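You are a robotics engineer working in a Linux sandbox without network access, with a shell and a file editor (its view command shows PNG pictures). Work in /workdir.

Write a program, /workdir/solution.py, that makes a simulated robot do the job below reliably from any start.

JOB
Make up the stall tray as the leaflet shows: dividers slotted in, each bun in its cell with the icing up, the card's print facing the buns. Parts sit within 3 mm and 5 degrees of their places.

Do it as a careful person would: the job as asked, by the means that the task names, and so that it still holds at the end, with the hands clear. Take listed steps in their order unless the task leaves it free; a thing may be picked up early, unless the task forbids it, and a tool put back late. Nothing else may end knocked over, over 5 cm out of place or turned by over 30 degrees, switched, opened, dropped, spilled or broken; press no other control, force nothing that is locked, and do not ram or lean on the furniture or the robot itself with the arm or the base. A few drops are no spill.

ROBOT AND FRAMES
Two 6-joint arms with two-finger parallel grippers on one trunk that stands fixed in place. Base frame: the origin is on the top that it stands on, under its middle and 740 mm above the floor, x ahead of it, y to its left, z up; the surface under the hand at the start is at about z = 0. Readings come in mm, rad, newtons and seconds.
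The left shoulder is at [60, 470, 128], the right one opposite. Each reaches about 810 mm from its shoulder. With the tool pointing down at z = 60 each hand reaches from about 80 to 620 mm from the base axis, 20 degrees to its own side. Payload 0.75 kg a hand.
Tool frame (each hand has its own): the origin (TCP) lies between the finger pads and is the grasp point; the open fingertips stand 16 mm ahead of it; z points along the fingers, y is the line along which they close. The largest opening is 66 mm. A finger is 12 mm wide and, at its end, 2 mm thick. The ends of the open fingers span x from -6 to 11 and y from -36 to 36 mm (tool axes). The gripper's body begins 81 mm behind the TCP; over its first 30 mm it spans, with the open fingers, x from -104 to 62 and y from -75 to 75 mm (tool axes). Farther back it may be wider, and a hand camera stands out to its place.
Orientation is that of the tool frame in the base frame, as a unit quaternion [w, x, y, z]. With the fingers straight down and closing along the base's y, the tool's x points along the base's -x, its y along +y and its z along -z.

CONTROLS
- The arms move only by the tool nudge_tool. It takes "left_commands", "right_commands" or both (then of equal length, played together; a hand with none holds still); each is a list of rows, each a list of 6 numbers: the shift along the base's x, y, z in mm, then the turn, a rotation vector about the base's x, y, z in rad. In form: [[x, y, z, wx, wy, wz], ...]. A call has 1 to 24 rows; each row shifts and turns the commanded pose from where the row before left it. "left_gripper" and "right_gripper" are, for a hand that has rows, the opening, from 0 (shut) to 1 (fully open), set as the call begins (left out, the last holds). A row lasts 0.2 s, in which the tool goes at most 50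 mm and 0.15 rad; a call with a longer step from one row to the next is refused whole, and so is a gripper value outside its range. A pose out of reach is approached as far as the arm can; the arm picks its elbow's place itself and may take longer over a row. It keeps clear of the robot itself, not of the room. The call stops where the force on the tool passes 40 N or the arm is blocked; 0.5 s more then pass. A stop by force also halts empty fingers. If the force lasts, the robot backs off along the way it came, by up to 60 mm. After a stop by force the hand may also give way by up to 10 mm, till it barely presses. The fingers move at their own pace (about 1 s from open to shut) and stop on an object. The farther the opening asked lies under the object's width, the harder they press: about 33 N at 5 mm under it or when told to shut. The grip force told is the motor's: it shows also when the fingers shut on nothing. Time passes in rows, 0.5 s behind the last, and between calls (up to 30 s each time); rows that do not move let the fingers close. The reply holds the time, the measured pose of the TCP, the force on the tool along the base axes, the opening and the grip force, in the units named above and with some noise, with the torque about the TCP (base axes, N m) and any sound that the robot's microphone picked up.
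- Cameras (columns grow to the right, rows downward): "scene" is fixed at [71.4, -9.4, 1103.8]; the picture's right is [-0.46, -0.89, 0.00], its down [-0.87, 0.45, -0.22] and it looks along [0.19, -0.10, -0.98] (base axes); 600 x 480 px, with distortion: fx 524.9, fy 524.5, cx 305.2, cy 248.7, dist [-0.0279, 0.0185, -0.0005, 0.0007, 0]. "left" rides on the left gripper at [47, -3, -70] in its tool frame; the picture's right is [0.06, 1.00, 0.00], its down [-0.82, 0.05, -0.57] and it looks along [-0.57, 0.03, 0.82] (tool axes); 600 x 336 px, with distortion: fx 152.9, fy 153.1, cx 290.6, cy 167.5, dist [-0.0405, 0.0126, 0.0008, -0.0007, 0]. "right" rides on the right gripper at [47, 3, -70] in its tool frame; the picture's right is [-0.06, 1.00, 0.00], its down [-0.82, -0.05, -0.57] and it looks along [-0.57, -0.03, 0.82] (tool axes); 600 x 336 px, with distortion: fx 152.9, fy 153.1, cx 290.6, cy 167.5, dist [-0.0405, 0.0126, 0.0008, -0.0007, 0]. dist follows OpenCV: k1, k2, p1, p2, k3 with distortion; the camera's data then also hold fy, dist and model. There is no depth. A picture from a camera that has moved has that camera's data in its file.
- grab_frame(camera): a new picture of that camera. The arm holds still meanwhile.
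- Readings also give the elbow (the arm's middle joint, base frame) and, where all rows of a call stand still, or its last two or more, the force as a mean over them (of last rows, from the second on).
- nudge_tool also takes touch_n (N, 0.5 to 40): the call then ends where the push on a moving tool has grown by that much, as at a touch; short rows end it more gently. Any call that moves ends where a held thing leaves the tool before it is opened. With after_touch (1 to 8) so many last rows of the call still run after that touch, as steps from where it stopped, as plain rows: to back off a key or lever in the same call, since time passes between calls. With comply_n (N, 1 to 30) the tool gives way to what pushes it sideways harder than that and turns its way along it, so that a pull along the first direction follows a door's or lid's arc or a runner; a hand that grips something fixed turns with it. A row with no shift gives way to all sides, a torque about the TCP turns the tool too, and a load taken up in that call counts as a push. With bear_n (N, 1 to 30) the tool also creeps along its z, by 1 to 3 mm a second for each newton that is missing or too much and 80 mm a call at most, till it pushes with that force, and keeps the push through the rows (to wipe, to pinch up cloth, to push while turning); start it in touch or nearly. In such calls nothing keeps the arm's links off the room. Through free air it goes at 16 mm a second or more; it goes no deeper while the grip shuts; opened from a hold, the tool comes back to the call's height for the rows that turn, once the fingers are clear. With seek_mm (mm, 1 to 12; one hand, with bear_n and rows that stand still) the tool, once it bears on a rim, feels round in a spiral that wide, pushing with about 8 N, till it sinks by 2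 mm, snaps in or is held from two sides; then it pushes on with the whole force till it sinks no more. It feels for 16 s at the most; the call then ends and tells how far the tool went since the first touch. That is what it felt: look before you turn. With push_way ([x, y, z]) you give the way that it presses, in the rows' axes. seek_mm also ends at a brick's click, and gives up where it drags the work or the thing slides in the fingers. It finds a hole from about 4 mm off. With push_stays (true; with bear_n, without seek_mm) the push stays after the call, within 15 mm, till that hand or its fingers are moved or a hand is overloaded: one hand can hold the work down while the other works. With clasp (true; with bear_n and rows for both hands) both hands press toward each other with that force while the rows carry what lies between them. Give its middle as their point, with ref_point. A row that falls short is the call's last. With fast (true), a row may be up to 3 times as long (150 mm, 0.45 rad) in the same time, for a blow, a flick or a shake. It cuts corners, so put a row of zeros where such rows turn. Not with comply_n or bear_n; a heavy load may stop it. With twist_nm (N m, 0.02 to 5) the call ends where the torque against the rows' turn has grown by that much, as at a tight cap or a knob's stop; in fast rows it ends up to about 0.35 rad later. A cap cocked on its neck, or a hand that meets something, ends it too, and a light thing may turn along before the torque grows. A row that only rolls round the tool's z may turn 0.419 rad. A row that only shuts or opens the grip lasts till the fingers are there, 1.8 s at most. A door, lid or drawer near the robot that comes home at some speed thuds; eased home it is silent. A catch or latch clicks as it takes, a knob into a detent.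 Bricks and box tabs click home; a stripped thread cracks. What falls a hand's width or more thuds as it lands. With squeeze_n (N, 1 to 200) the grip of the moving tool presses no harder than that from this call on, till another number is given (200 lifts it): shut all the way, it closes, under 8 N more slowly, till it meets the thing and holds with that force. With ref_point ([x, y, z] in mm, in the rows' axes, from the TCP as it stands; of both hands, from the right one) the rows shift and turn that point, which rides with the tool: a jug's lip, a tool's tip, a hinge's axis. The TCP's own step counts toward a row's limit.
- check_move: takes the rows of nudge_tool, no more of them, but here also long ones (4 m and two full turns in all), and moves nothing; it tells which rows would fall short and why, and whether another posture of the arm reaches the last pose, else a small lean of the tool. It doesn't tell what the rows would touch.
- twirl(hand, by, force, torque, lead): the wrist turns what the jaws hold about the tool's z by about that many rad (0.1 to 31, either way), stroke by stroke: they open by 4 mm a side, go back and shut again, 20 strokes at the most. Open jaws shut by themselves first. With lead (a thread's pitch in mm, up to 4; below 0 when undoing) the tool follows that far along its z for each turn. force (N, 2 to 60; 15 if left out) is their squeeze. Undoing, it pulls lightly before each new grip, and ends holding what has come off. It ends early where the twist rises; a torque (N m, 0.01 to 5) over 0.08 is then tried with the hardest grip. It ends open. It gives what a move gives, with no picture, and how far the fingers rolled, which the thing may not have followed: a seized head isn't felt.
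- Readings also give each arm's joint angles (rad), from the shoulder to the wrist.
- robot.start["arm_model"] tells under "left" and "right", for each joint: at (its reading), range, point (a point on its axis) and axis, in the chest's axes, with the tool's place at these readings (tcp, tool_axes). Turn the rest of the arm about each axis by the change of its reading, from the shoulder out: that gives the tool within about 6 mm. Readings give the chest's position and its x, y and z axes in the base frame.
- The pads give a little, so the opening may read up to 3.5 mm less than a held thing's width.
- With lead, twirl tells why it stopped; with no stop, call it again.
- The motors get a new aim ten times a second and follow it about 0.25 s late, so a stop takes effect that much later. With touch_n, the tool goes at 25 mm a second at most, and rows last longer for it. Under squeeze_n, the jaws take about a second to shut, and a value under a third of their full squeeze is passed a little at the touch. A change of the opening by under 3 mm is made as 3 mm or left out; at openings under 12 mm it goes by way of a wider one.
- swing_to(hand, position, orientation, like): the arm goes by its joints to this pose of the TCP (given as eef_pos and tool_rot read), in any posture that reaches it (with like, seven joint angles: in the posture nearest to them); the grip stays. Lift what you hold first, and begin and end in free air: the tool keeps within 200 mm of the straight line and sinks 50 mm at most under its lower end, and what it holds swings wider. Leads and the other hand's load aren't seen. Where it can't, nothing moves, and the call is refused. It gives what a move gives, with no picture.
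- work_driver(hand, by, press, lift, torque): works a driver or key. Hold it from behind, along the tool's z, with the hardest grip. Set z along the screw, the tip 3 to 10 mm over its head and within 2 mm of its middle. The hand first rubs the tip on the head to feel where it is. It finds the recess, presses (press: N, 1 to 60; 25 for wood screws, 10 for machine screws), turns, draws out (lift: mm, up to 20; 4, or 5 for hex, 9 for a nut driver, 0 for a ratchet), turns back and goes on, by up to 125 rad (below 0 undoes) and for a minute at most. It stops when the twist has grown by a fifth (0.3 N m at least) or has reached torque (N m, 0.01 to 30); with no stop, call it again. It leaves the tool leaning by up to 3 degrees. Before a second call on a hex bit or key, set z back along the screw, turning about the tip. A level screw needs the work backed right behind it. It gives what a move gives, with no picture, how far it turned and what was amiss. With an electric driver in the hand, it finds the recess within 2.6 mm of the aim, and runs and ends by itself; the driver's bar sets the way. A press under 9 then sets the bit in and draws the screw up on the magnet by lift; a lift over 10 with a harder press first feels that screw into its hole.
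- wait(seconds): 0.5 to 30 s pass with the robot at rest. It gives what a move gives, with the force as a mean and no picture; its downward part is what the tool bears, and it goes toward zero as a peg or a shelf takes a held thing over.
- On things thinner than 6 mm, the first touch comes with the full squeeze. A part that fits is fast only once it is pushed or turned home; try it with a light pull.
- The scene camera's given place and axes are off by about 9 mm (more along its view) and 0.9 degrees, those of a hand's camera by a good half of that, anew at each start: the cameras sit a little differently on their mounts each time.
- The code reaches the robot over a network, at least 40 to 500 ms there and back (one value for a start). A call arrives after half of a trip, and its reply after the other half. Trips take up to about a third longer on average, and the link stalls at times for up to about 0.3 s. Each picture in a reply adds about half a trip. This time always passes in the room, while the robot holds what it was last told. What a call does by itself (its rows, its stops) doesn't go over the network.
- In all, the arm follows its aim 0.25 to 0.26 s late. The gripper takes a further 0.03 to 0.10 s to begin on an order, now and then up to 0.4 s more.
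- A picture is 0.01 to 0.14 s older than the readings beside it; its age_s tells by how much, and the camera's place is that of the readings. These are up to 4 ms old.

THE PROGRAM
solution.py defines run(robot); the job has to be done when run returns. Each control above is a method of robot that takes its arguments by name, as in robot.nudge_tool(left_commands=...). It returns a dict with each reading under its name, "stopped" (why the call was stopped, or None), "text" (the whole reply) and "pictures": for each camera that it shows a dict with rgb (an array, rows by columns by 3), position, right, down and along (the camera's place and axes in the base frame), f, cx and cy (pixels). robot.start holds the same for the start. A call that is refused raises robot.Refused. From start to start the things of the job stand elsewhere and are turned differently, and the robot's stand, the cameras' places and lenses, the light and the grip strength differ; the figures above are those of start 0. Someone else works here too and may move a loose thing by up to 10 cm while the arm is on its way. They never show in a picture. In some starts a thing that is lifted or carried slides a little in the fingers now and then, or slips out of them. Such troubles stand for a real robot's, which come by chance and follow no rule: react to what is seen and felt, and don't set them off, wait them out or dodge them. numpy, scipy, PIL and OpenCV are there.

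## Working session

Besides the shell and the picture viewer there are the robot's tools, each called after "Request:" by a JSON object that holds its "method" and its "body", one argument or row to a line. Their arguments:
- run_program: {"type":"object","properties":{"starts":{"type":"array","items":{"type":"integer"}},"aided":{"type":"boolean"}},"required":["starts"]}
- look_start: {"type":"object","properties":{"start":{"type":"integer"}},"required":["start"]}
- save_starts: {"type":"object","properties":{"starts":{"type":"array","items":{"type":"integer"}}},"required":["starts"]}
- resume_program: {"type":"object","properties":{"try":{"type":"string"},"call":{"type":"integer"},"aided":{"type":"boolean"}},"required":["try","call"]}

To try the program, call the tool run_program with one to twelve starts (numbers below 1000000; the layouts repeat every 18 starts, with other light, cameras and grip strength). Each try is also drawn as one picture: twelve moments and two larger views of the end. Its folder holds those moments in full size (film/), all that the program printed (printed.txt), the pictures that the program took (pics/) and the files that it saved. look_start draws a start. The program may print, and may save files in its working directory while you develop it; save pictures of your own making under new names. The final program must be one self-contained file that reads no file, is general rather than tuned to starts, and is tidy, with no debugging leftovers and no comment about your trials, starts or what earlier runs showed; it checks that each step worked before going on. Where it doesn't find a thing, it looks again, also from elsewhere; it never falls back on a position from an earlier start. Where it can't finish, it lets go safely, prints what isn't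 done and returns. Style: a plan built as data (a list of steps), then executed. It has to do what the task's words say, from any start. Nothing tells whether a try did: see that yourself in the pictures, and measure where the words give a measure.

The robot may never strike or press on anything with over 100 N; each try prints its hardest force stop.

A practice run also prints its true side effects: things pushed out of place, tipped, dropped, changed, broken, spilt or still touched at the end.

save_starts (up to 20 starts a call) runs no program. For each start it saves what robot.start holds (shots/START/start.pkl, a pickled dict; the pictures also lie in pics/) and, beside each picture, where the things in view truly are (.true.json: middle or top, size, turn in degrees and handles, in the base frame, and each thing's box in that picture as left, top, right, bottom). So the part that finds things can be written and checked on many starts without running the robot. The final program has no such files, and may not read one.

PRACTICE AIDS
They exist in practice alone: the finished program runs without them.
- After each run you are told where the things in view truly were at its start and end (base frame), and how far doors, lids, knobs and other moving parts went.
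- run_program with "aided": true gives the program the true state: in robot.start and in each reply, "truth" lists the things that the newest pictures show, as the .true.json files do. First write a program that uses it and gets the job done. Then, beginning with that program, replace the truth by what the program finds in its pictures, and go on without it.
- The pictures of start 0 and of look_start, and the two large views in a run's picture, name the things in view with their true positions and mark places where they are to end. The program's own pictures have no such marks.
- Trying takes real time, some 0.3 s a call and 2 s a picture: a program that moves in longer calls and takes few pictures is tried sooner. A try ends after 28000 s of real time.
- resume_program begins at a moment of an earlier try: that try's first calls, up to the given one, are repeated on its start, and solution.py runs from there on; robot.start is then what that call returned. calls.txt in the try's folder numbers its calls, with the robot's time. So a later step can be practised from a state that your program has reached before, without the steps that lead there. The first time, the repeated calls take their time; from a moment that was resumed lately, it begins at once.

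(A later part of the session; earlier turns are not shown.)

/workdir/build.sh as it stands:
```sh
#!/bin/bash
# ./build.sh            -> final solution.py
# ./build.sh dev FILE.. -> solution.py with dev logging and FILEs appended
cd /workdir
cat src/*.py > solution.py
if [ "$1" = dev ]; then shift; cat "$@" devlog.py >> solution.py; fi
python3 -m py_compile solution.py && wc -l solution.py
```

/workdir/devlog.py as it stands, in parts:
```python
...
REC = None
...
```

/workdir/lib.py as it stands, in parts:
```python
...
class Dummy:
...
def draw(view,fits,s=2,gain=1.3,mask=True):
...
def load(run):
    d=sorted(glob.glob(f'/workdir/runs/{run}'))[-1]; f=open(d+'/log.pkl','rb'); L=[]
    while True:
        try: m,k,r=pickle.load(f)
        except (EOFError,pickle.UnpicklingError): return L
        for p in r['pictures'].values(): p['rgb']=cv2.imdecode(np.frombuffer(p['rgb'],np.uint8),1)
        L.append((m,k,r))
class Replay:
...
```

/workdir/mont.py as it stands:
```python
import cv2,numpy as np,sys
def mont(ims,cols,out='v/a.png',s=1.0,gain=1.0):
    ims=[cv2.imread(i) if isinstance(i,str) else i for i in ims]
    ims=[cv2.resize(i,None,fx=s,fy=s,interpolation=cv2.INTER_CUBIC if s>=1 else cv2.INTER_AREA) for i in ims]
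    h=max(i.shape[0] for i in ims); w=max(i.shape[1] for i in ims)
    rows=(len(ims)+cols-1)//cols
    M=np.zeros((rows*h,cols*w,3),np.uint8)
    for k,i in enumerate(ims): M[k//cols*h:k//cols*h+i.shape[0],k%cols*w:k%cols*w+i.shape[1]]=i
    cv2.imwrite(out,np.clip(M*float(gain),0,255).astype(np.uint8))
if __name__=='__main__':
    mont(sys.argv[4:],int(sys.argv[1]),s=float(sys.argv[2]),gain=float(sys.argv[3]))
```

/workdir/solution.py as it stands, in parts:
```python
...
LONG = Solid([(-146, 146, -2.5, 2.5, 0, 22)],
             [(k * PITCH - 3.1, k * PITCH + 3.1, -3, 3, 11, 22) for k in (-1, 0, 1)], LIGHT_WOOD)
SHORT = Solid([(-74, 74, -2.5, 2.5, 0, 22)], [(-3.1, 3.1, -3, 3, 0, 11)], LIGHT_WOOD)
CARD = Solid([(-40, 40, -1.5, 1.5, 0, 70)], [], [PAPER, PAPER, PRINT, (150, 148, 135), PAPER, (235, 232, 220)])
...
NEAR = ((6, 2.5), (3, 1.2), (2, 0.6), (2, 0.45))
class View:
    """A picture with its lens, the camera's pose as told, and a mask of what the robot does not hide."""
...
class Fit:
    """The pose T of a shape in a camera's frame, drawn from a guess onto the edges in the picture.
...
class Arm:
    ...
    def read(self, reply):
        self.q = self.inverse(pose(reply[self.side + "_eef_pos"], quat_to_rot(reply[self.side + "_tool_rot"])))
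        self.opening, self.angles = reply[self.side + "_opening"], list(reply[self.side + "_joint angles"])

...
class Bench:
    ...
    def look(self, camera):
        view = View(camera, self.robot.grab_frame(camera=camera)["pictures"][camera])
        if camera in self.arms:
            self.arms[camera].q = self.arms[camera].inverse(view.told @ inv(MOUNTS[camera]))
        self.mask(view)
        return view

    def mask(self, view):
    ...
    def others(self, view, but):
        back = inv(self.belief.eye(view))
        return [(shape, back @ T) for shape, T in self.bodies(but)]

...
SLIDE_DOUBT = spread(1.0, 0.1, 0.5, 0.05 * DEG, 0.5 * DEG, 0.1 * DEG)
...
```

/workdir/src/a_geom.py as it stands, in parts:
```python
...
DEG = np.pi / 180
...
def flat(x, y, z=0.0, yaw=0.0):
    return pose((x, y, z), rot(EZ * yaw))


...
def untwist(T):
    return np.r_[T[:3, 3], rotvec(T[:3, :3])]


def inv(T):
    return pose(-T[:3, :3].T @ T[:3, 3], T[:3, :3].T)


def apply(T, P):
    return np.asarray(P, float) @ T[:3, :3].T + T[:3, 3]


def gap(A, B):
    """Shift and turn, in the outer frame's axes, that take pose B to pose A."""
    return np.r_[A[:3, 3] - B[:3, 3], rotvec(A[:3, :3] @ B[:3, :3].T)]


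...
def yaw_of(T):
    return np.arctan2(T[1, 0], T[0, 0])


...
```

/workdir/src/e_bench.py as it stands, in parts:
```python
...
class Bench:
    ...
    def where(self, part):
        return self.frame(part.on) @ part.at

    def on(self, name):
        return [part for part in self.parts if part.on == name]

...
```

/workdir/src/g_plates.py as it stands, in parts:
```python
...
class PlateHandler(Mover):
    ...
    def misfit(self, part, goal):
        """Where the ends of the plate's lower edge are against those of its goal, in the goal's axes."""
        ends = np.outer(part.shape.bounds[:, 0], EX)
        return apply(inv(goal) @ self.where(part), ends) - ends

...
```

```bash
cd /workdir; cat > dev_diag.py <<'E'


# ======== dev diagnostics (truth is only printed, never used)
def _things():
    t=getattr(REC,'truth',None)
    if isinstance(t,dict): t=t.get('things',t)
    return t or []
def _true_tray():
    for t in _things():
        if 'tray' in t['name']: return flat(*t['centre'][:2],0,t['yaw']*DEG)@flat(0,-8)
def _true_rel(name,near):
    Tt=_true_tray()
    c=[(apply(inv(Tt),t['centre']),t) for t in _things() if name in t['name'] and 'stand' not in t['name']] if Tt is not None else []
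    return min(c,key=lambda c:np.linalg.norm(c[0]-near)) if c else (None,None)
def _mid(part): return part.shape.bounds.mean(0)
def _wrap(cls,name,after):
    f=getattr(cls,name)
    def g(self,*a,**k):
        r=f(self,*a,**k); after(self,r,*a,**k); return r
    setattr(cls,name,g)
def _seen(self,tray,view):
    for part in self.on(view.camera):
        T=inv(tray)@self.where(part); p=apply(T,_mid(part)); q,t=_true_rel(part.name,p)
        print('     %d seen %s'%(REC.n,p),'tilt %.1f'%np.degrees(np.arccos(T[2,2])),'' if q is None else 'true-seen %s tilt %s'%(q-p,t.get('tilt')))
_wrap(PlateHandler,'see_tray',_seen)
_wrap(PlateHandler,'sink',lambda s,r,arm,part,goal:print('    ',REC.n,'sink',r,s.misfit(part,goal).T.round(1).tolist()))
def _spot(s,T,view,part,near,doubt):
    if T is None: print('    ',REC.n,'spot',part.name,None); return
    d=untwist(inv(near)@T)*[1,1,1,57,57,57]
    if part.on in s.arms: return
    print('    ',REC.n,'spot',part.name,part.on,d if isinstance(part.shape,Solid) else gap(T,near)[:3])
_wrap(PlateHandler,'spot_plate',_spot); _wrap(BunHandler,'spot_bun',_spot)
def _chk(s,r,view,part,place,slack):
    q,t=_true_rel(part.name,place[:3,3]); print('    ',REC.n,'check',gap(part.at,place)[:3],'true',None if q is None else q-place[:3,3])
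_wrap(BunHandler,'check_bun',_chk)
_wrap(BunHandler,'take_bun',lambda s,r,arm,part,G,T:print('    ',REC.n,'took',arm.side,'open',arm.opening,'at',part.at[:3,3],'F',REC.last[arm.side+'_gripper_force']))
_wrap(PlateHandler,'take_plate',lambda s,r,arm,part,G:print('    ',REC.n,'took',arm.side,'open',arm.opening,'slip',untwist(G@part.at)*[1,1,1,57,57,57]))
_wrap(Worker,'choose',lambda s,r,n:print('== step',n+1,r.name,r.on,'t',REC.t,'call',REC.n))
_wrap(Mover,'get_bearings',lambda s,r:print('lost after survey',[p.name for p in s.on('lost')],'leaflets',len(s.leaflets),'card yaw',round(yaw_of(s.parts[1].at),1)))
def _judge(s,r):
    REC.grab_frame(camera='scene'); o=[]; ok=True
    for _,name,place in PLAN:
        m=apply(place,(LONG if 'long' in name else SHORT if 'short' in name else CARD).bounds.mean(0)) if 'bun' not in name else place[:3,3]
        q,t=_true_rel(name,m)
        if q is None: o.append(name[:2]+'?'); continue
        e=np.linalg.norm(q-m); ok&=e<3 and t.get('tilt',0)<5; o.append('%s%.1f'%(name[:2],e)+('/%s'%t['tilt'] if t.get('tilt') else ''))
    print('JUDGE',ok,*o)
_wrap(Worker,'finish',_judge)
import builtins as _b
_LOG=open('diag.txt','w')
def print(*a,**k):
    _b.print(*a,**k,file=_LOG,flush=True)
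    if not str(a[0]).startswith(('  ','==')): _b.print(*a,**k)
E
./build.sh dev dev_diag.py
```

```text
1642 solution.py
```

Request:
{"method": "run_program", "body": {
  "starts": [0,4,6,10],
  "aided": true
}}

```text
start 0: the program ran to its end; ended at 1016 s after 331 calls; force stops 0; side effects: none; picture: runs/010_start0/film.png
truly, at the start (base frame, mm): wooden stall tray middle [308.0, 5.0, 14.0], turned -4.0 degrees; long divider middle [413.0, 321.0, 17.0], turned 6.0 degrees; short divider middle [347.0, 274.0, 17.0], turned 6.0 degrees; short divider middle [351.0, 234.0, 17.0], turned 6.0 degrees; short divider middle [355.0, 194.0, 17.0], turned 6.0 degrees; stall card middle [510.0, 250.0, 41.0], turned 6.0 degrees; strawberry bun middle [320.0, -454.0, 19.0], turned -5.0 degrees; vanilla bun middle [328.0, -542.0, 19.0], turned 99.0 degrees; pandan bun middle [106.0, -192.0, 19.0], turned -151.0 degrees; chocolate bun middle [482.0, -165.0, 19.0], turned -102.0 degrees; pandan bun middle [395.0, -303.0, 19.0], turned -165.0 degrees; chocolate bun middle [270.0, -321.0, 19.0], turned 11.0 degrees; strawberry bun middle [331.0, -171.0, 19.0], turned -109.0 degrees; vanilla bun middle [521.0, -341.0, 19.0], turned -104.0 degrees; divider stand middle [419.0, 261.0, 12.0], turned -84.0 degrees; leaflet middle [639.0, -80.0, 133.0], turned -90.0 degrees
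truly, at the end (base frame, mm): wooden stall tray middle [311.0, 3.0, 14.0], turned -5.0 degrees; long divider middle [310.0, -5.0, 17.0], turned 175.0 degrees; short divider middle [382.0, -11.0, 17.0], turned -95.0 degrees; short divider middle [310.0, -5.0, 17.0], turned -95.0 degrees; short divider middle [239.0, 1.0, 17.0], turned -95.0 degrees; stall card middle [317.0, 78.0, 41.0], turned -5.0 degrees; strawberry bun middle [320.0, -454.0, 19.0], turned -5.0 degrees; vanilla bun middle [328.0, -542.0, 19.0], turned 99.0 degrees; pandan bun middle [354.0, 27.0, 25.0], turned -16.0 degrees; chocolate bun middle [482.0, -165.0, 19.0], turned -102.0 degrees; pandan bun middle [395.0, -303.0, 19.0], turned -165.0 degrees; chocolate bun middle [270.0, -321.0, 19.0], turned 11.0 degrees; strawberry bun middle [206.0, 40.0, 25.0], turned 55.0 degrees; vanilla bun middle [277.0, 34.0, 25.0], turned -91.0 degrees; rod guide middle [300.0, 470.0, 8.0], turned -90.0 degrees; thumb nut middle [235.0, 555.0, 11.0], turned -90.0 degrees
lost after survey ['vanilla bun'] leaflets 1 card yaw 0.0
step 1: the long divider does not sit in its slots
step 6: the strawberry bun is not in the middle of its cell
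step 7: the vanilla bun or its neighbour has been moved
step 7: the vanilla bun is not in the middle of its cell
step 7: the vanilla bun is not in the middle of its cell
step 8: the pandan bun is not seen in the fingers
step 8: the pandan bun is not in the middle of its cell
step 8: no grip takes the pandan bun to its cell
step 8: no grip takes the pandan bun to its cell
step 8: no grip takes the pandan bun to its cell
step 8: no grip takes the pandan bun to its cell
stopped: step 8 did not work
JUDGE False lo0.3 sh0.5 sh0.3 sh0.2 ca0.6/1 st0.3 va0.6 pa4.8 ch196.3 pa165.1 ch246.2 st160.7 va161.5
not done: pandan bun (step 8), chocolate bun (step 9), pandan bun (step 10), chocolate bun (step 11), strawberry bun (step 12), vanilla bun (step 13)
calls 331 robot time 960.5 real 1239 cpu 407

start 4: the program ran to its end; ended at 585 s after 169 calls; force stops 0; side effects: bt short0 is still touched; picture: runs/010_start4/film.png
truly, at the start (base frame, mm): wooden stall tray middle [387.0, 62.0, 14.0], turned -87.0 degrees; long divider middle [362.0, 403.0, 17.0], turned 0.0 degrees; short divider middle [292.0, 363.0, 17.0], turned 0.0 degrees; short divider middle [292.0, 323.0, 17.0], turned 0.0 degrees; short divider middle [292.0, 283.0, 17.0], turned 0.0 degrees; stall card middle [452.0, 324.0, 41.0], turned 0.0 degrees; strawberry bun middle [332.0, -322.0, 19.0], turned -174.0 degrees; vanilla bun middle [490.0, -357.0, 19.0], turned -100.0 degrees; pandan bun middle [628.0, -274.0, 19.0], turned -59.0 degrees; chocolate bun middle [282.0, -200.0, 19.0], turned -95.0 degrees; pandan bun middle [139.0, -319.0, 19.0], turned -53.0 degrees; chocolate bun middle [219.0, 12.0, 19.0], turned 121.0 degrees; strawberry bun middle [370.0, -202.0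, 19.0], turned 178.0 degrees; vanilla bun middle [496.0, -270.0, 19.0], turned 99.0 degrees; divider stand middle [362.0, 343.0, 12.0], turned -90.0 degrees; leaflet middle [620.0, 21.0, 133.0], turned -86.0 degrees
truly, at the end (base frame, mm): wooden stall tray middle [405.0, 37.0, 14.0], turned -86.0 degrees; long divider middle [397.0, 36.0, 17.0], turned 94.0 degrees; short divider middle [348.0, 473.0, 95.0], turned 179.0 degrees; short divider middle [397.0, 36.0, 17.0], turned 4.0 degrees; short divider middle [392.0, 108.0, 17.0], turned 4.0 degrees; stall card middle [452.0, 322.0, 41.0], turned 0.0 degrees; strawberry bun middle [332.0, -322.0, 19.0], turned -174.0 degrees; vanilla bun middle [490.0, -357.0, 19.0], turned -100.0 degrees; pandan bun middle [628.0, -274.0, 19.0], turned -59.0 degrees; chocolate bun middle [282.0, -200.0, 19.0], turned -95.0 degrees; pandan bun middle [139.0, -319.0, 19.0], turned -53.0 degrees; chocolate bun middle [219.0, 12.0, 19.0], turned 121.0 degrees; strawberry bun middle [370.0, -202.0, 19.0], turned 178.0 degrees; vanilla bun middle [496.0, -270.0, 19.0], turned 99.0 degrees; rod guide middle [300.0, 570.0, 8.0], turned -90.0 degrees; divider stand middle [361.0, 341.0, 12.0], turned -90.0 degrees
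lost after survey [] leaflets 1 card yaw 0.0
step 3: the short divider does not sit in its slots
step 4: the short divider is not seen in the fingers
step 4: the short divider does not go into its slots
step 4: no grip takes the short divider to its place
step 4: no grip takes the short divider to its place
step 4: no grip takes the short divider to its place
step 4: no grip takes the short divider to its place
stopped: step 4 did not work
JUDGE False lo0.4 sh0.3/1 sh0.4/1 sh71.6/1 ca281.2 st353.1 va351.1 pa337.4 ch205.8 pa498.1 ch151.2 st200.2 va234.0
not done: short divider (step 4), card (step 5), strawberry bun (step 6), vanilla bun (step 7), pandan bun (step 8), chocolate bun (step 9), pandan bun (step 10), chocolate bun (step 11), strawberry bun (step 12), vanilla bun (step 13)
calls 169 robot time 580.7 real 777 cpu 226

start 6: the program ran to its end; ended at 524 s after 169 calls; force stops 0; side effects: bt short2 is still touched; picture: runs/010_start6/film.png
truly, at the start (base frame, mm): wooden stall tray middle [294.0, -130.0, 14.0], turned -167.0 degrees; long divider middle [391.0, 212.0, 17.0], turned 7.0 degrees; short divider middle [326.0, 164.0, 17.0], turned 7.0 degrees; short divider middle [331.0, 124.0, 17.0], turned 7.0 degrees; short divider middle [335.0, 85.0, 17.0], turned 7.0 degrees; stall card middle [490.0, 143.0, 41.0], turned 7.0 degrees; strawberry bun middle [446.0, -555.0, 19.0], turned 100.0 degrees; vanilla bun middle [325.0, -469.0, 19.0], turned 129.0 degrees; pandan bun middle [251.0, -340.0, 19.0], turned -150.0 degrees; chocolate bun middle [218.0, -456.0, 19.0], turned 129.0 degrees; pandan bun middle [160.0, -627.0, 19.0], turned 44.0 degrees; chocolate bun middle [274.0, -647.0, 19.0], turned -142.0 degrees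; strawberry bun middle [449.0, -360.0, 19.0], turned -145.0 degrees; vanilla bun middle [635.0, -445.0, 19.0], turned -138.0 degrees; piston middle [375.0, 440.0, 44.0], turned -90.0 degrees; nozzle middle [450.0, 440.0, 34.0], turned -90.0 degrees
truly, at the end (base frame, mm): wooden stall tray middle [306.0, -139.0, 14.0], turned -167.0 degrees; long divider middle [304.0, -132.0, 17.0], turned 13.0 degrees; short divider middle [326.0, 164.0, 17.0], turned 7.0 degrees; short divider middle [331.0, 124.0, 17.0], turned 7.0 degrees; short divider middle [349.0, 471.0, 131.0], turned 0.0 degrees; stall card middle [490.0, 143.0, 41.0], turned 7.0 degrees; strawberry bun middle [446.0, -555.0, 19.0], turned 100.0 degrees; vanilla bun middle [325.0, -469.0, 19.0], turned 129.0 degrees; pandan bun middle [251.0, -340.0, 19.0], turned -150.0 degrees; chocolate bun middle [218.0, -456.0, 19.0], turned 129.0 degrees; pandan bun middle [160.0, -627.0, 19.0], turned 44.0 degrees; chocolate bun middle [274.0, -647.0, 19.0], turned -142.0 degrees; strawberry bun middle [449.0, -360.0, 19.0], turned -145.0 degrees; vanilla bun middle [635.0, -445.0, 19.0], turned -138.0 degrees; piston middle [375.0, 440.0, 44.0], turned -90.0 degrees; rod guide middle [300.0, 440.0, 8.0], turned -90.0 degrees
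lost after survey ['chocolate bun'] leaflets 1 card yaw 0.0
step 1: the long divider does not sit in its slots
step 2: the short divider does not go into its slots
step 2: the left arm does not reach there
step 2: no grip takes the short divider to its place
step 2: no grip takes the short divider to its place
step 2: no grip takes the short divider to its place
step 2: no grip takes the short divider to its place
stopped: step 2 did not work
JUDGE False lo0.8 sh242.9 sh256.6 sh288.2 ca392.8 st220.4 va311.7 pa167.8 ch265.7 pa307.5 ch385.0 st317.5 va373.5
not done: short divider (step 2), short divider (step 3), short divider (step 4), card (step 5), strawberry bun (step 6), vanilla bun (step 7), pandan bun (step 8), chocolate bun (step 9), pandan bun (step 10), chocolate bun (step 11), strawberry bun (step 12), vanilla bun (step 13)
calls 169 robot time 517.0 real 566 cpu 111

start 10: the program ran to its end; ended at 193 s after 77 calls; force stops 0; side effects: bt short2 is still touched; picture: runs/010_start10/film.png
truly, at the start (base frame, mm): wooden stall tray middle [394.0, -138.0, 14.0], turned -83.0 degrees; long divider middle [492.0, 219.0, 17.0], turned -13.0 degrees; short divider middle [415.0, 196.0, 17.0], turned -13.0 degrees; short divider middle [406.0, 157.0, 17.0], turned -13.0 degrees; short divider middle [397.0, 118.0, 17.0], turned -13.0 degrees; stall card middle [562.0, 121.0, 41.0], turned -13.0 degrees; strawberry bun middle [561.0, -567.0, 19.0], turned 62.0 degrees; vanilla bun middle [328.0, -429.0, 19.0], turned 125.0 degrees; pandan bun middle [235.0, -351.0, 19.0], turned 83.0 degrees; chocolate bun middle [224.0, -468.0, 19.0], turned 8.0 degrees; pandan bun middle [451.0, -463.0, 19.0], turned 125.0 degrees; chocolate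 bun middle [155.0, -606.0, 19.0], turned -173.0 degrees; strawberry bun middle [414.0, -368.0, 19.0], turned 83.0 degrees; vanilla bun middle [169.0, -156.0, 19.0], turned -102.0 degrees; piston middle [375.0, 440.0, 44.0], turned -90.0 degrees; nozzle middle [450.0, 440.0, 34.0], turned -90.0 degrees
truly, at the end (base frame, mm): wooden stall tray middle [396.0, -143.0, 14.0], turned -84.0 degrees; long divider middle [388.0, -143.0, 17.0], turned -84.0 degrees; short divider middle [415.0, 195.0, 17.0], turned -13.0 degrees; short divider middle [406.0, 156.0, 17.0], turned -13.0 degrees; short divider middle [336.0, -475.0, 103.0], turned -180.0 degrees; stall card middle [562.0, 120.0, 41.0], turned -13.0 degrees; strawberry bun middle [561.0, -567.0, 19.0], turned 62.0 degrees; vanilla bun middle [328.0, -429.0, 19.0], turned 125.0 degrees; pandan bun middle [235.0, -351.0, 19.0], turned 83.0 degrees; chocolate bun middle [224.0, -468.0, 19.0], turned 8.0 degrees; pandan bun middle [451.0, -463.0, 19.0], turned 125.0 degrees; chocolate bun middle [155.0, -606.0, 19.0], turned -173.0 degrees; strawberry bun middle [414.0, -368.0, 19.0], turned 83.0 degrees; vanilla bun middle [169.0, -156.0, 19.0], turned -102.0 degrees; thumb nut middle [235.0, 455.0, 11.0], turned -90.0 degrees; thumb nut middle [235.0, 515.0, 11.0], turned -90.0 degrees
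lost after survey ['chocolate bun'] leaflets 1 card yaw 0.0
step 2: the short divider is not seen in the fingers
step 2: the short divider is not seen in the fingers
step 2: the short divider is not seen in the fingers
step 2: the short divider is not seen in the fingers
step 2: the short divider is not seen in the fingers
step 2: the short divider is not seen in the fingers
stopped: step 2 did not work
JUDGE False lo0.8 sh229.6 sh300.4 sh279.8/35 ca270.8 st335.4 va256.4 pa260.4 ch305.4 pa328.4 ch377.4 st193.6 va177.7
not done: short divider (step 2), short divider (step 3), short divider (step 4), card (step 5), strawberry bun (step 6), vanilla bun (step 7), pandan bun (step 8), chocolate bun (step 9), pandan bun (step 10), chocolate bun (step 11), strawberry bun (step 12), vanilla bun (step 13)
calls 77 robot time 192.9 real 230 cpu 32
```

```bash
cd /workdir; cut -c1-130 runs/010_start0/diag.txt | sed 's/  */ /g' | head -150
```

```text
lost after survey ['vanilla bun'] leaflets 1 card yaw 0.0
== step 1 long divider stand t 30.1 call 11
 13 spot long divider stand [-0.35 0.03 -0.16 -0.01 0.02 -0.01]
 15 spot long divider stand [-0.26 0.06 -0.17 -0.01 0. -0.04]
 19 took left open 4.2 slip [-1.41 0.07 -1.28 0.12 -1.1 -0.02]
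 22 seen [11.72 -8.25 64.7 ] tilt 1.7 true-seen [3.43 0.27 1.3 ] tilt 2
 24 seen [-2.17 -0.57 42.35] tilt 0.5 true-seen [4.73 0.73 1.65] tilt 1
 26 seen [ 4.85 1.93 43.12] tilt 0.5 true-seen [-0.51 1.37 0.88] tilt 1
 28 seen [ 1.03 0.58 46.29] tilt 0.1 true-seen [-1.61 1.36 0.71] tilt 1
 29 sink True [[-0.3, -0.3], [0.6, 1.3], [-0.2, -0.9]]
 33 spot long divider lost [-0.6 -0.09 -1.9 0.16 0.71 -0.26]
step 1: the long divider does not sit in its slots
== step 1 long divider tray t 201.9 call 74
 76 spot long divider tray [ 0.15 0.14 0.17 0.18 -0. 0.12]
 78 spot long divider tray [ 0.15 -0. 0.28 0.14 0.02 0.11]
 82 took right open 4.2 slip [0.29 0.18 1.38 0.11 0.21 0.08]
 84 seen [-1.6 -0.73 62.75] tilt 0.6 true-seen [-0.76 -0.46 1.25] tilt 1
 86 seen [ 0.09 -2.39 43.58] tilt 0.2 true-seen [-0.39 0.34 1.42] tilt 1
 88 seen [ 1.5 1.11 47.92] tilt 0.3 true-seen [-1.01 -0.1 1.08] tilt 1
 90 seen [ 1.34 0.03 46.12] tilt 0.2 true-seen [-0.78 -0.01 0.88] tilt 1
 92 seen [ 2.26 -1.25 46.08] tilt 0.3 true-seen [-0.63 0.34 0.92] tilt 1
 94 sink True [[-0.2, -0.2], [-1.2, -1.2], [-1.8, -2.2]]
 98 spot long divider lost [ 0.12 0.31 0.3 0.63 -0.1 -0.01]
== step 2 short divider stand t 251.8 call 98
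 101 spot short divider stand [ 0.26 0. -0. -0. -0. -0.01]
 103 spot short divider stand [ 0.35 -0.04 -0.02 0. -0. -0.03]
 107 took left open 4.2 slip [-0.25 0.01 -1.02 -0. -0.7 -0.08]
 109 seen [-61.13 -6.2 64.26] tilt 0.2 true-seen [-0.93 0.74 0.74] tilt 1
 111 seen [-71.47 -0.4 42.4 ] tilt 0.2 true-seen [-0.08 0.13 0.6 ] tilt 1
 112 sink True [[0.1, 0.1], [-0.1, -0.5], [-1.3, -1.4]]
 116 spot short divider lost [ 0.59 0.06 0.75 -0.7 -0.11 -0.02]
== step 3 short divider stand t 296.1 call 116
 118 spot short divider stand [ 0.55 0.06 -0.06 -0. 0.01 0.03]
 120 spot short divider stand [ 0.53 0.01 -0.09 -0. 0.01 0.02]
 124 took left open 4.2 slip [-0.57 0.01 -0.53 -0. -0.6 0.01]
 126 seen [ 0.61 0.2 65.84] tilt 0.4 true-seen [-0. 0.83 1.16] tilt 1
 128 seen [ 0.37 0.64 46.63] tilt 0.2 true-seen [0.15 1.39 1.37] tilt 1
 129 sink True [[0.9, 0.9], [-0.0, -0.0], [-2.2, -1.6]]
 133 spot short divider lost [ 0.59 0.2 0.38 -0.16 0.32 -0.01]
== step 4 short divider stand t 331.0 call 133
 135 spot short divider stand [ 0.46 0.12 -0. -0. 0. 0.12]
 137 spot short divider stand [ 0.26 0.12 -0.02 -0. -0. 0.09]
 141 took left open 4.2 slip [ 0.59 -0.03 -0.63 0.01 -1.06 -0.09]
 143 seen [72.76 -0.23 65.42] tilt 0.7 true-seen [0.19 0.56 1.58] tilt 1
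 145 seen [71.86 -0.27 44.94] tilt 0.3 true-seen [0.09 0.51 1.06] tilt 1
 147 sink True [[2.0, 2.0], [1.3, 1.4], [-2.2, -1.0]]
 151 spot short divider lost [ 0.61 0.16 0.28 -0.08 0.06 -0.1 ]
== step 5 card stand t 378.0 call 151
 153 spot card stand [ 0.17 -0.06 0.01 -0.02 0. 0.03]
 155 spot card stand [-0.15 -0.11 0.02 -0.06 0. -0.04]
 159 took left open 1.8 slip [ 0.36 -0.02 0.19 -0.02 -0.45 0. ]
 161 seen [-0.56 81.96 85.35] tilt 0.1 true-seen [ 2.39 0.35 -0.35] tilt 0
 163 seen [-0.57 84.87 69.66] tilt 0.3 true-seen [2.18 0.43 0.34] tilt 0
 165 seen [ 1.31 84.03 70.1 ] tilt 0.4 true-seen [ 1.37 0.34 -0.1 ] tilt 0
 167 seen [-0.26 83.87 70.42] tilt 0.1 true-seen [ 2.01 -0.56 0.58] tilt 0
 168 sink True [[-0.5, -0.5], [-1.7, -1.7], [-0.0, -0.1]]
 172 spot card lost [-0.13 0.06 0.28 -0.05 -0.28 -0.15]
== step 6 strawberry bun table t 434.6 call 172
 175 spot strawberry bun table [-0.02 -0.05 0.09]
 177 spot strawberry bun table [ 0.94 0.49 -1.27]
 181 took right open 48.3 at [ 1.59 -0.27 10.04] F 3.3
 183 seen [-114.05 39.39 85.3 ] tilt 0.2 true-seen [0.53 0.77 2.7 ] tilt 1
 185 seen [-107.72 34.74 49.48] tilt 1.7 true-seen [ 1.6 -0.08 4.52] tilt 1
 187 seen [-105.62 36.45 24.33] tilt 1.1 true-seen [1.36 0.35 2.67] tilt 2
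 189 seen [-105.43 37.27 35.81] tilt 0.6 true-seen [0.1 0.46 1.19] tilt 3
 191 seen [-109.31 37.17 25.43] tilt 1.0 true-seen [-0.01 0.28 1.57] tilt 3
 193 seen [-107.4 34.97 32.76] tilt 1.2 true-seen [ 1.28 -0.31 2.24] tilt 2
 195 seen [-107.09 35.89 23.93] tilt 0.6 true-seen [-0.1 -0.3 2.07] tilt 2
 198 spot strawberry bun tray [ 1.98 -2.74 2.57]
step 6: the strawberry bun is not in the middle of its cell
== step 6 strawberry bun tray t 535.6 call 200
 202 spot strawberry bun tray [ 1.02 -0.29 -1.1 ]
 204 spot strawberry bun table [-0.53 -0.31 0.87]
 208 took right open 48.0 at [ 0.43 -0.45 13.21] F 3.8
 210 seen [-106.16 38.86 86.92] tilt 0.5 true-seen [ 0.83 -1.14 3.08] tilt 1
 212 seen [-106.58 35.09 52.94] tilt 0.7 true-seen [ 0.46 -0.43 2.06] tilt 1
 214 seen [-105.91 36.13 23.03] tilt 0.5 true-seen [ 0.79 -1.4 2.97] tilt 1
 216 seen [-106.94 34.63 30.05] tilt 1.2 true-seen [ 0.89 -0.96 1.95] tilt 1
 218 seen [-107.79 36.83 26.29] tilt 0.5 true-seen [ 0.6 -1.24 1.71] tilt 2
 221 spot strawberry bun tray [ 0.31 -1.13 1.91]
 221 check [ 0.4 -1.1 1.91] true [ 0.81 -0.41 0. ]
== step 7 vanilla bun table t 603.0 call 221
 224 spot vanilla bun table [-0.02 -0.04 0.08]
step 7: the vanilla bun or its neighbour has been moved
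== step 7 vanilla bun table t 615.7 call 226
 228 spot vanilla bun table [ 7.92 -7.79 -3.56]
 230 spot vanilla bun table [-0.77 0.38 1.24]
 234 took right open 47.7 at [ 1.75 -0.76 12.71] F 5.3
 236 seen [-41.65 37.79 86.07] tilt 0.9 true-seen [-0.34 -2.66 2.93] tilt 1
 238 seen [-37.7 36.07 51.03] tilt 0.7 true-seen [-0.23 -1.65 2.97] tilt 2
 240 seen [-35.7 34.58 25.66] tilt 1.0 true-seen [-0.24 -0.02 2.34] tilt 3
 242 seen [-34.7 37.2 28.85] tilt 0.8 true-seen [-1.31 -1.64 3.15] tilt 3
 244 seen [-38.17 33.87 26.67] tilt 1.4 true-seen [1.16 1.62 0.33] tilt 4
 246 seen [-35.37 38.23 30.21] tilt 1.1 true-seen [1.07 1.45 0.79] tilt 5
 248 seen [-34.23 40.77 23.56] tilt 0.8 true-seen [ 0.93 -1.02 3.44] tilt 5
 250 seen [-33.23 37.61 28.95] tilt 1.0 true-seen [-0.78 -1.92 4.05] tilt 5
 252 seen [-35.49 36.72 23.2 ] tilt 1.7 true-seen [-0.45 -2.16 3.8 ] tilt 6
 255 spot vanilla bun tray [-2.72 -2.24 1.63]
step 7: the vanilla bun is not in the middle of its cell
== step 7 vanilla bun tray t 734.2 call 257
 259 spot vanilla bun tray [-4.81 3.96 -0.19]
 261 spot vanilla bun table [-0.03 -0.47 -0.12]
 265 took left open 48.6 at [-1.02 -0.04 14.55] F 4.3
 267 seen [-29.86 34.73 84.26] tilt 0.6 true-seen [0.9 0.32 2.74] tilt 2
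 269 seen [-34.73 35.32 50.94] tilt 0.3 true-seen [0.71 0.37 3.06] tilt 1
 271 seen [-35.59 35.68 23.56] tilt 0.1 true-seen [1.5 1.01 3.44] tilt 1
 274 spot vanilla bun tray [3.21 1.23 0.89]
step 7: the vanilla bun is not in the middle of its cell
== step 7 vanilla bun tray t 785.8 call 277
 279 spot vanilla bun tray [ 4.12 -4.42 1.15]
 281 spot vanilla bun table [ 0.05 -0.34 -0.45]
 285 took right open 48.9 at [-1.28 0.03 15. ] F 4.2
 287 seen [-41. 37.34 81.01] tilt 1.2 true-seen [-1.06 -1.21 2.99] tilt 3
 289 seen [-33.62 36.27 53.21] tilt 0.6 true-seen [-1.32 -1.64 2.79] tilt 3
 291 seen [-35.79 34.59 23.48] tilt 1.1 true-seen [-0.08 -1.03 2.52] tilt 4
 293 seen [-34.33 35.27 30.75] tilt 1.5 true-seen [ 0.39 -0.57 2.25] tilt 5
 295 seen [-33.97 37.48 23.64] tilt 1.2 true-seen [-0.12 -0.78 3.36] tilt 5
 297 seen [-35.45 36.55 34.27] tilt 1.4 true-seen [ 0.43 -0.93 2.73] tilt 6
 299 seen [-35.55 37.21 24.77] tilt 1.3 true-seen [ 0.47 -0.58 3.23] tilt 7
 302 spot vanilla bun tray [-1.29 -1.18 1.41]
 302 check [-1.19 -1.28 1.41] true [-1.01 -0.51 0. ]
== step 8 pandan bun table t 880.2 call 302
 304 spot pandan bun table [-0. 0. -0.04]
 306 spot pandan bun table [ 0.01 -0.3 0.24]
 310 spot pandan bun None
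step 8: the pandan bun is not seen in the fingers
== step 8 pandan bun right t 903.8 call 313
 316 seen [38.46 37.36 82.6 ] tilt 0.1 true-seen [-0.37 -0.63 0.4 ] tilt 1
 318 seen [34.69 40.18 56.53] tilt 0.3 true-seen [ 2.4 -3.53 -3.53] tilt 1
 320 seen [37.26 36.17 35.57] tilt 1.0 true-seen [ 3.96 -1.23 -8.57] tilt 1
 323 spot pandan bun tray [ 4.23 -1.19 -0.36]
step 8: the pandan bun is not in the middle of its cell
== step 8 pandan bun tray t 960.5 call 327
step 8: no grip takes the pandan bun to its cell
== step 8 pandan bun tray t 960.5 call 328
step 8: no grip takes the pandan bun to its cell
== step 8 pandan bun tray t 960.5 call 329
step 8: no grip takes the pandan bun to its cell
== step 8 pandan bun tray t 960.5 call 330
step 8: no grip takes the pandan bun to its cell
stopped: step 8 did not work
JUDGE False lo0.3 sh0.5 sh0.3 sh0.2 ca0.6/1 st0.3 va0.6 pa4.8 ch196.3 pa165.1 ch246.2 st160.7 va161.5
not done: pandan bun (step 8), chocolate bun (step 9), pandan bun (step 10), chocolate bun (step 11), strawberry bun (step 12), va
calls 331 robot time 960.5 real 1239 cpu 407
```

```bash
cd /workdir; for s in 4 6 10; do echo "#### $s"; cut -c1-120 runs/010_start$s/diag.txt | sed 's/  */ /g; s/ divider//; s/true-seen/T/' | grep -v 'stand \[' | grep -v '^not done\|^JUDGE\|no grip' | head -75; done
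```

```text
#### 4
lost after survey [] leaflets 1 card yaw 0.0
== step 1 long stand t 27.2 call 11
 19 took left open 4.2 slip [ 0.41 -0.49 -1.21 -1.44 -2.03 -0.01]
 21 seen [ 1.87 -0.24 68.91] tilt 3.0 T [-1.29 0.19 -0.91] tilt 3
 23 seen [ 0.23 0.8 49.7 ] tilt 0.6 T [-0.6 0.21 -1.7 ] tilt 1
 25 seen [-0.02 -0.37 45.59] tilt 0.3 T [-0.45 -0.61 -2.59] tilt 1
 26 sink True [[-0.3, -0.3], [-0.4, 0.5], [2.7, 1.4]]
 30 spot long lost [-0.43 0.03 0.09 -0.61 0.18 0.01]
== step 2 short stand t 64.2 call 30
 38 took left open 4.2 slip [-1.55 -0.34 0.45 -1.01 0.36 -0.21]
 40 seen [-69.16 0.88 64.36] tilt 0.4 T [-0.33 -0.26 -1.36] tilt 1
 42 seen [-72.1 -0.89 46.51] tilt 0.4 T [-0.43 0.68 -1.51] tilt 1
 43 sink True [[1.5, 1.5], [-0.8, -1.0], [1.4, 2.4]]
 47 spot short lost [ 1.63 -0.19 -0.05 0.35 -0.94 -0.07]
== step 3 short stand t 106.3 call 47
 55 took left open 4.2 slip [ 0.66 -0.38 0.31 -0.9 -0.17 -0.31]
 57 seen [-2.38 -0.16 63.57] tilt 0.8 T [ 0.02 1.27 -0.57] tilt 1
 59 seen [ 0.15 -1.36 44.29] tilt 0.2 T [-0.57 1.37 -1.29] tilt 1
 61 seen [ 1.92 -1.45 47.07] tilt 0.3 T [-0.34 1.36 -2.07] tilt 1
 63 seen [-0.92 -0.94 45.6 ] tilt 0.5 T [-0.49 1. -2.6 ] tilt 1
 65 seen [-0.28 0.59 45.72] tilt 0.2 T [-0.03 1.42 -2.72] tilt 1
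 69 sink False [[3.0, 3.0], [-5.5, -5.2], [7.9, 10.0]]
 71 seen [-2.93 -2.86 56.8 ] tilt 1.1 T [ 0.35 -0.03 2.2 ] tilt 8
 73 seen [ 0.66 -0.3 47.63] tilt 0.7 T [-0.08 0.26 2.37] tilt 7
 75 seen [ 0.96 -0.39 45.23] tilt 1.4 T [-0.33 1.35 2.77] tilt 7
 77 seen [-0.28 0.2 43.72] tilt 0.1 T [-0.09 0.81 3.28] tilt 8
 81 sink False [[3.2, 3.2], [-5.0, -4.6], [6.2, 8.5]]
 83 seen [-2.33 -2.47 58.84] tilt 0.9 T [0.81 0.54 3.16] tilt 8
 85 seen [ 1.43 0.38 45.37] tilt 0.3 T [0.2 0.53 3.63] tilt 8
 87 seen [ 0.73 -0.86 45.11] tilt 0.3 T [0.85 0.77 3.89] tilt 8
 89 seen [-1.16 -0.9 44.79] tilt 0.5 T [0.74 0.91 4.21] tilt 8
 91 seen [ 1.93 1.18 49.45] tilt 0.8 T [0.75 0.67 4.55] tilt 8
 95 sink True [[2.8, 2.8], [-4.2, -3.5], [5.3, 7.1]]
 99 spot short lost [ 3.56 -1.8 6.25 0.97 -4.52 -1. ]
step 3: the short does not sit in its slots
== step 3 short tray t 313.5 call 101
 103 spot short tray [ 0.09 1.03 -0.01 -0.4 -0. 0.82]
 105 spot short tray [-0.01 1.01 -0.01 -0.5 -0. 0.9 ]
 109 took left open 4.2 slip [ 0.13 -0.14 0.06 -0.57 0.57 -0.18]
 111 seen [-0.96 -0.34 66.11] tilt 0.9 T [0.4 0.36 2.89] tilt 4
 113 seen [-0.4 -1.05 45.95] tilt 0.1 T [0.77 0. 2.05] tilt 4
 114 sink True [[0.8, 0.8], [-0.7, -0.9], [-0.7, 0.1]]
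 118 spot short lost [ 1.53 -0.26 0.38 0.22 -0.88 0.14]
== step 4 short stand t 372.2 call 118
step 4: the short is not seen in the fingers
== step 4 short left t 409.4 call 131
 133 seen [70.28 -4.02 66.69] tilt 1.8 T [ 1.2 2.01 -5.69] tilt 5
 135 seen [70.72 -2.4 45.48] tilt 1.7 T [ 0.96 3.38 -5.48] tilt 2
 137 seen [71.4 -2.03 43.49] tilt 0.3 T [ 0.35 4.01 -5.49] tilt 1
 139 seen [71.07 -2.26 44.3 ] tilt 0.5 T [ 0.69 4.24 -5.3 ] tilt 1
 141 seen [71.07 -1.93 43.31] tilt 0.5 T [ 0.83 5.91 -5.31] tilt 2
 145 sink False [[-2.3, -2.3], [4.4, 4.7], [13.1, 10.6]]
 147 seen [68.27 -4.34 55.73] tilt 0.6 T [-0.47 6.79 0.27] tilt 8
 149 seen [72.15 -1.03 45.77] tilt 0.2 T [-0.2 6.26 1.23] tilt 7
 153 sink False [[-1.9, -1.9], [4.6, 4.3], [10.7, 8.4]]
 155 seen [67.3 -4.35 56.83] tilt 0.6 T [0.5 6.8 2.17] tilt 9
 157 seen [72.28 0.23 44.68] tilt 0.5 T [-0.28 6. 2.32] tilt 9
 161 sink False [[-2.2, -2.2], [4.5, 4.2], [9.6, 7.1]]
step 4: the short does not go into its slots
== step 4 short left t 580.7 call 165
== step 4 short left t 580.7 call 166
== step 4 short left t 580.7 call 167
== step 4 short left t 580.7 call 168
stopped: step 4 did not work
calls 169 robot time 580.7 real 777 cpu 226
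#### 6
lost after survey ['chocolate bun'] leaflets 1 card yaw 0.0
== step 1 long stand t 27.9 call 11
 20 took left open 4.1 slip [-1.34 -0.34 -0.47 -0.62 0.28 -0.2 ]
 35 seen [ 2.99 -1.61 58.28] tilt 1.5 T [-0.15 -0.28 1.72] tilt 2
 37 seen [-2.04 0.11 47.67] tilt 0.1 T [0.24 0.09 1.33] tilt 0
 39 seen [-0.69 -0.41 46.62] tilt 0.2 T [-0.13 0.39 1.38] tilt 0
 41 seen [-0. 0.32 45.4 ] tilt 0.3 T [ 0.15 -0.56 0.6 ] tilt 1
 43 sink True [[0.9, 0.9], [1.3, 1.6], [-3.8, -1.9]]
 47 spot long lost [ 0.93 -0.57 2.17 -0.46 -0.52 -0.06]
step 1: the long does not sit in its slots
== step 1 long tray t 254.4 call 87
 89 spot long tray [-1.09 0.06 -0.14 0.01 0.03 0.18]
 91 spot long tray [-1.42 -0.13 -0.12 -0.42 0.01 0.17]
 95 took right open 4.1 slip [-0.43 -0.14 -1.13 -0.32 0.94 -0.29]
 97 seen [-0.77 -0.5 63.1 ] tilt 0.3 T [-0.28 -0.5 -0.1 ] tilt 1
 99 seen [-0.96 0.32 45.94] tilt 0.4 T [ 0.14 -0.34 0.06] tilt 1
 100 sink True [[0.3, 0.3], [1.0, 0.9], [-2.3, -2.5]]
 104 spot long lost [-0.66 -0.54 0.45 -0.52 0.32 0.06]
== step 2 short stand t 290.2 call 104
 113 took left open 4.1 slip [-2.57 -0.11 0.2 0.51 0.76 -0.04]
 115 seen [-73.83 -2.5 59.21] tilt 0.8 T [ 0. 1.89 -2.21] tilt 1
 117 seen [-72.02 -1.14 48.28] tilt 0.4 T [-0.38 2.25 -2.28] tilt 1
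 121 sink False [[6.2, 6.1], [1.9, 2.0], [7.2, 12.3]]
 123 seen [-70.73 -7.18 56.22] tilt 0.2 T [-0.1 1.77 1.78] tilt 7
 125 seen [-73.52 -0.24 51.28] tilt 1.1 T [-0.61 2.77 1.72] tilt 7
 127 seen [-73.57 0.37 46.5 ] tilt 0.3 T [-0.34 3.14 1.5 ] tilt 6
 129 seen [-72.81 0.59 44.33] tilt 0.4 T [-0.12 2.7 0.67] tilt 5
 131 seen [-73.2 -0.09 46.61] tilt 0.4 T [0.05 2.4 0.39] tilt 5
 135 sink False [[4.8, 4.7], [1.5, 1.9], [7.1, 11.2]]
 137 seen [-70.92 -3.87 57.01] tilt 0.6 T [-0.73 3.78 2.99] tilt 8
 139 seen [-73.22 0.87 49.13] tilt 0.6 T [-0.46 3.61 2.87] tilt 8
 141 seen [-73.08 0.46 47.08] tilt 0.4 T [0.15 2.82 2.92] tilt 7
 143 seen [-72.38 0.78 45.75] tilt 0.5 T [-0.55 2.51 2.25] tilt 7
 147 sink False [[4.4, 4.3], [1.6, 2.1], [6.2, 10.7]]
step 2: the short does not go into its slots
== step 2 short left t 457.9 call 151
 153 seen [-73.29 -0.1 67.75] tilt 1.1 T [0.14 2.41 3.25] tilt 8
 155 seen [-73.28 1.04 49.6 ] tilt 1.1 T [-0.62 2.47 3.4 ] tilt 8
 157 seen [-71.81 0.33 43.39] tilt 0.2 T [-0.15 2.73 2.61] tilt 7
 161 sink False [[3.3, 3.3], [1.6, 1.9], [5.6, 9.3]]
 163 seen [-71.75 -3.89 65.4 ] tilt 1.1 T [-0.13 2.83 2.6 ] tilt 8
step 2: the left arm does not reach there
== step 2 short left t 517.0 call 165
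== step 2 short left t 517.0 call 166
== step 2 short left t 517.0 call 167
== step 2 short left t 517.0 call 168
stopped: step 2 did not work
calls 169 robot time 517.0 real 566 cpu 111
#### 10
lost after survey ['chocolate bun'] leaflets 1 card yaw 0.0
== step 1 long stand t 28.0 call 11
 19 took left open 4.1 slip [-1.42 -0.48 0.5 -0.08 2.69 -0.02]
 21 seen [-1.8 4.44 58.84] tilt 1.1 T [1.43 0.58 0.16] tilt 2
 23 seen [-0.67 0.43 45.67] tilt 0.3 T [1.8 0.38 0.33] tilt 3
 25 seen [-0.91 -0.19 44.84] tilt 0.1 T [1.92 0. 0.16] tilt 3
 28 sink True [[2.2, 2.2], [0.5, 0.6], [0.4, 3.9]]
 32 spot long lost [-0.68 -0.28 0.14 0.55 -0.14 -0.28]
== step 2 short stand t 84.5 call 32
 40 took left open 4.4 slip [-0.4 -0.52 -1.42 -0.87 -0.38 -0.09]
step 2: the short is not seen in the fingers
== step 2 short right t 146.5 call 57
step 2: the short is not seen in the fingers
== step 2 short right t 155.7 call 61
step 2: the short is not seen in the fingers
== step 2 short right t 164.9 call 65
step 2: the short is not seen in the fingers
== step 2 short right t 174.4 call 69
step 2: the short is not seen in the fingers
== step 2 short right t 183.7 call 73
step 2: the short is not seen in the fingers
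stopped: step 2 did not work
calls 77 robot time 192.9 real 230 cpu 32
```

```bash
cd /workdir; cat > rep.py <<'E'
"""replays a run with the solution that made it; hooks can look at internals"""
from lib import load,Replay,mont,np,cv2,pickle
import glob,sys
def module(run):
    d=sorted(glob.glob(f'/workdir/runs/{run}'))[-1]; src=open(d+'/solution.py').read().split('# ======== dev')[0]; G={}; exec(compile(src,'sol','exec'),G); return G
def snapshots(run):
    """state of the worker at each picture"""
    import os
    f=f'/workdir/runs/{run}/snap.pkl'
    if os.path.exists(f): return pickle.load(open(f,'rb'))
    G=module(run); L=load(run); R=Replay(L); S={}; look=G['Bench'].look
    def hook(s,camera):
        v=look(s,camera)
        S[R.i]=dict(cam=camera,x=s.belief.x.copy(),P=s.belief.P.copy(),found=set(s.found),leaflets=list(s.leaflets),arms={k:(a.q.copy(),a.opening,a.mount.copy()) for k,a in s.arms.items()},parts=[(p.name,p.on,p.at,p.doubt) for p in s.parts],caller=sys._getframe(1).f_code.co_name,truth=L[R.i][2].get('truth'))
        return v
    G['Bench'].look=hook; G['print']=lambda *a:None
    try: G['run'](R)
    except SystemExit as e: print(run,e)
    pickle.dump(S,open(f,'wb')); return S
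if __name__=='__main__':
    for r in sys.argv[1:]: print(r,len(snapshots(r)))
E
cat >> lib.py <<'E'
def restore(L,S,n,cls=None):
    """a worker in the state it had at picture n, and that picture"""
    b=(cls or Worker)(Dummy(L[0][2])); s=S[n]; b.belief.x,b.belief.P,b.found,b.leaflets=s['x'].copy(),s['P'].copy(),set(s['found']),list(s['leaflets'])
    for k,a in b.arms.items(): a.q,a.opening,a.mount=s['arms'][k]
    for p,(_,on,at,doubt) in zip(b.parts,s['parts']): p.on,p.at,p.doubt=on,at,doubt
    v=View(s['cam'],L[n][2]['pictures'][s['cam']]); b.mask(v); return b,v
def snaps(run): return pickle.load(open(f'/workdir/runs/{run}/snap.pkl','rb'))
E
time (python3 rep.py 010_start0 010_start10 & python3 rep.py 010_start4 010_start6; wait)
cat > t22.py <<'E'
from lib import *
ims=[]
for a in sys.argv[1:]:
    run,ns=a.split(':'); L=load(run); S=snaps(run)
    for n in map(int,ns.split(',')):
        b,v=restore(L,S,n); arm=b.arms[v.camera]; part=b.on(v.camera)[0]
        f=Fit(v,part.shape,inv(arm.mount)@part.at,part.doubt+SLIDE_DOUBT,b.others(v,[part]),NEAR)
        print(run,n,f.score,f.count); im=draw(v,[f],4,1.6); ims.append(im[:,4*250:4*330])
mont(ims,6)
E
python3 t22.py 010_start4:55,59,73 010_start6:117,127 010_start10:57
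```

```text
Still running in the background as job /tmp/bash_jobs.1000/1fb3be51f28b (pid 3109).
```

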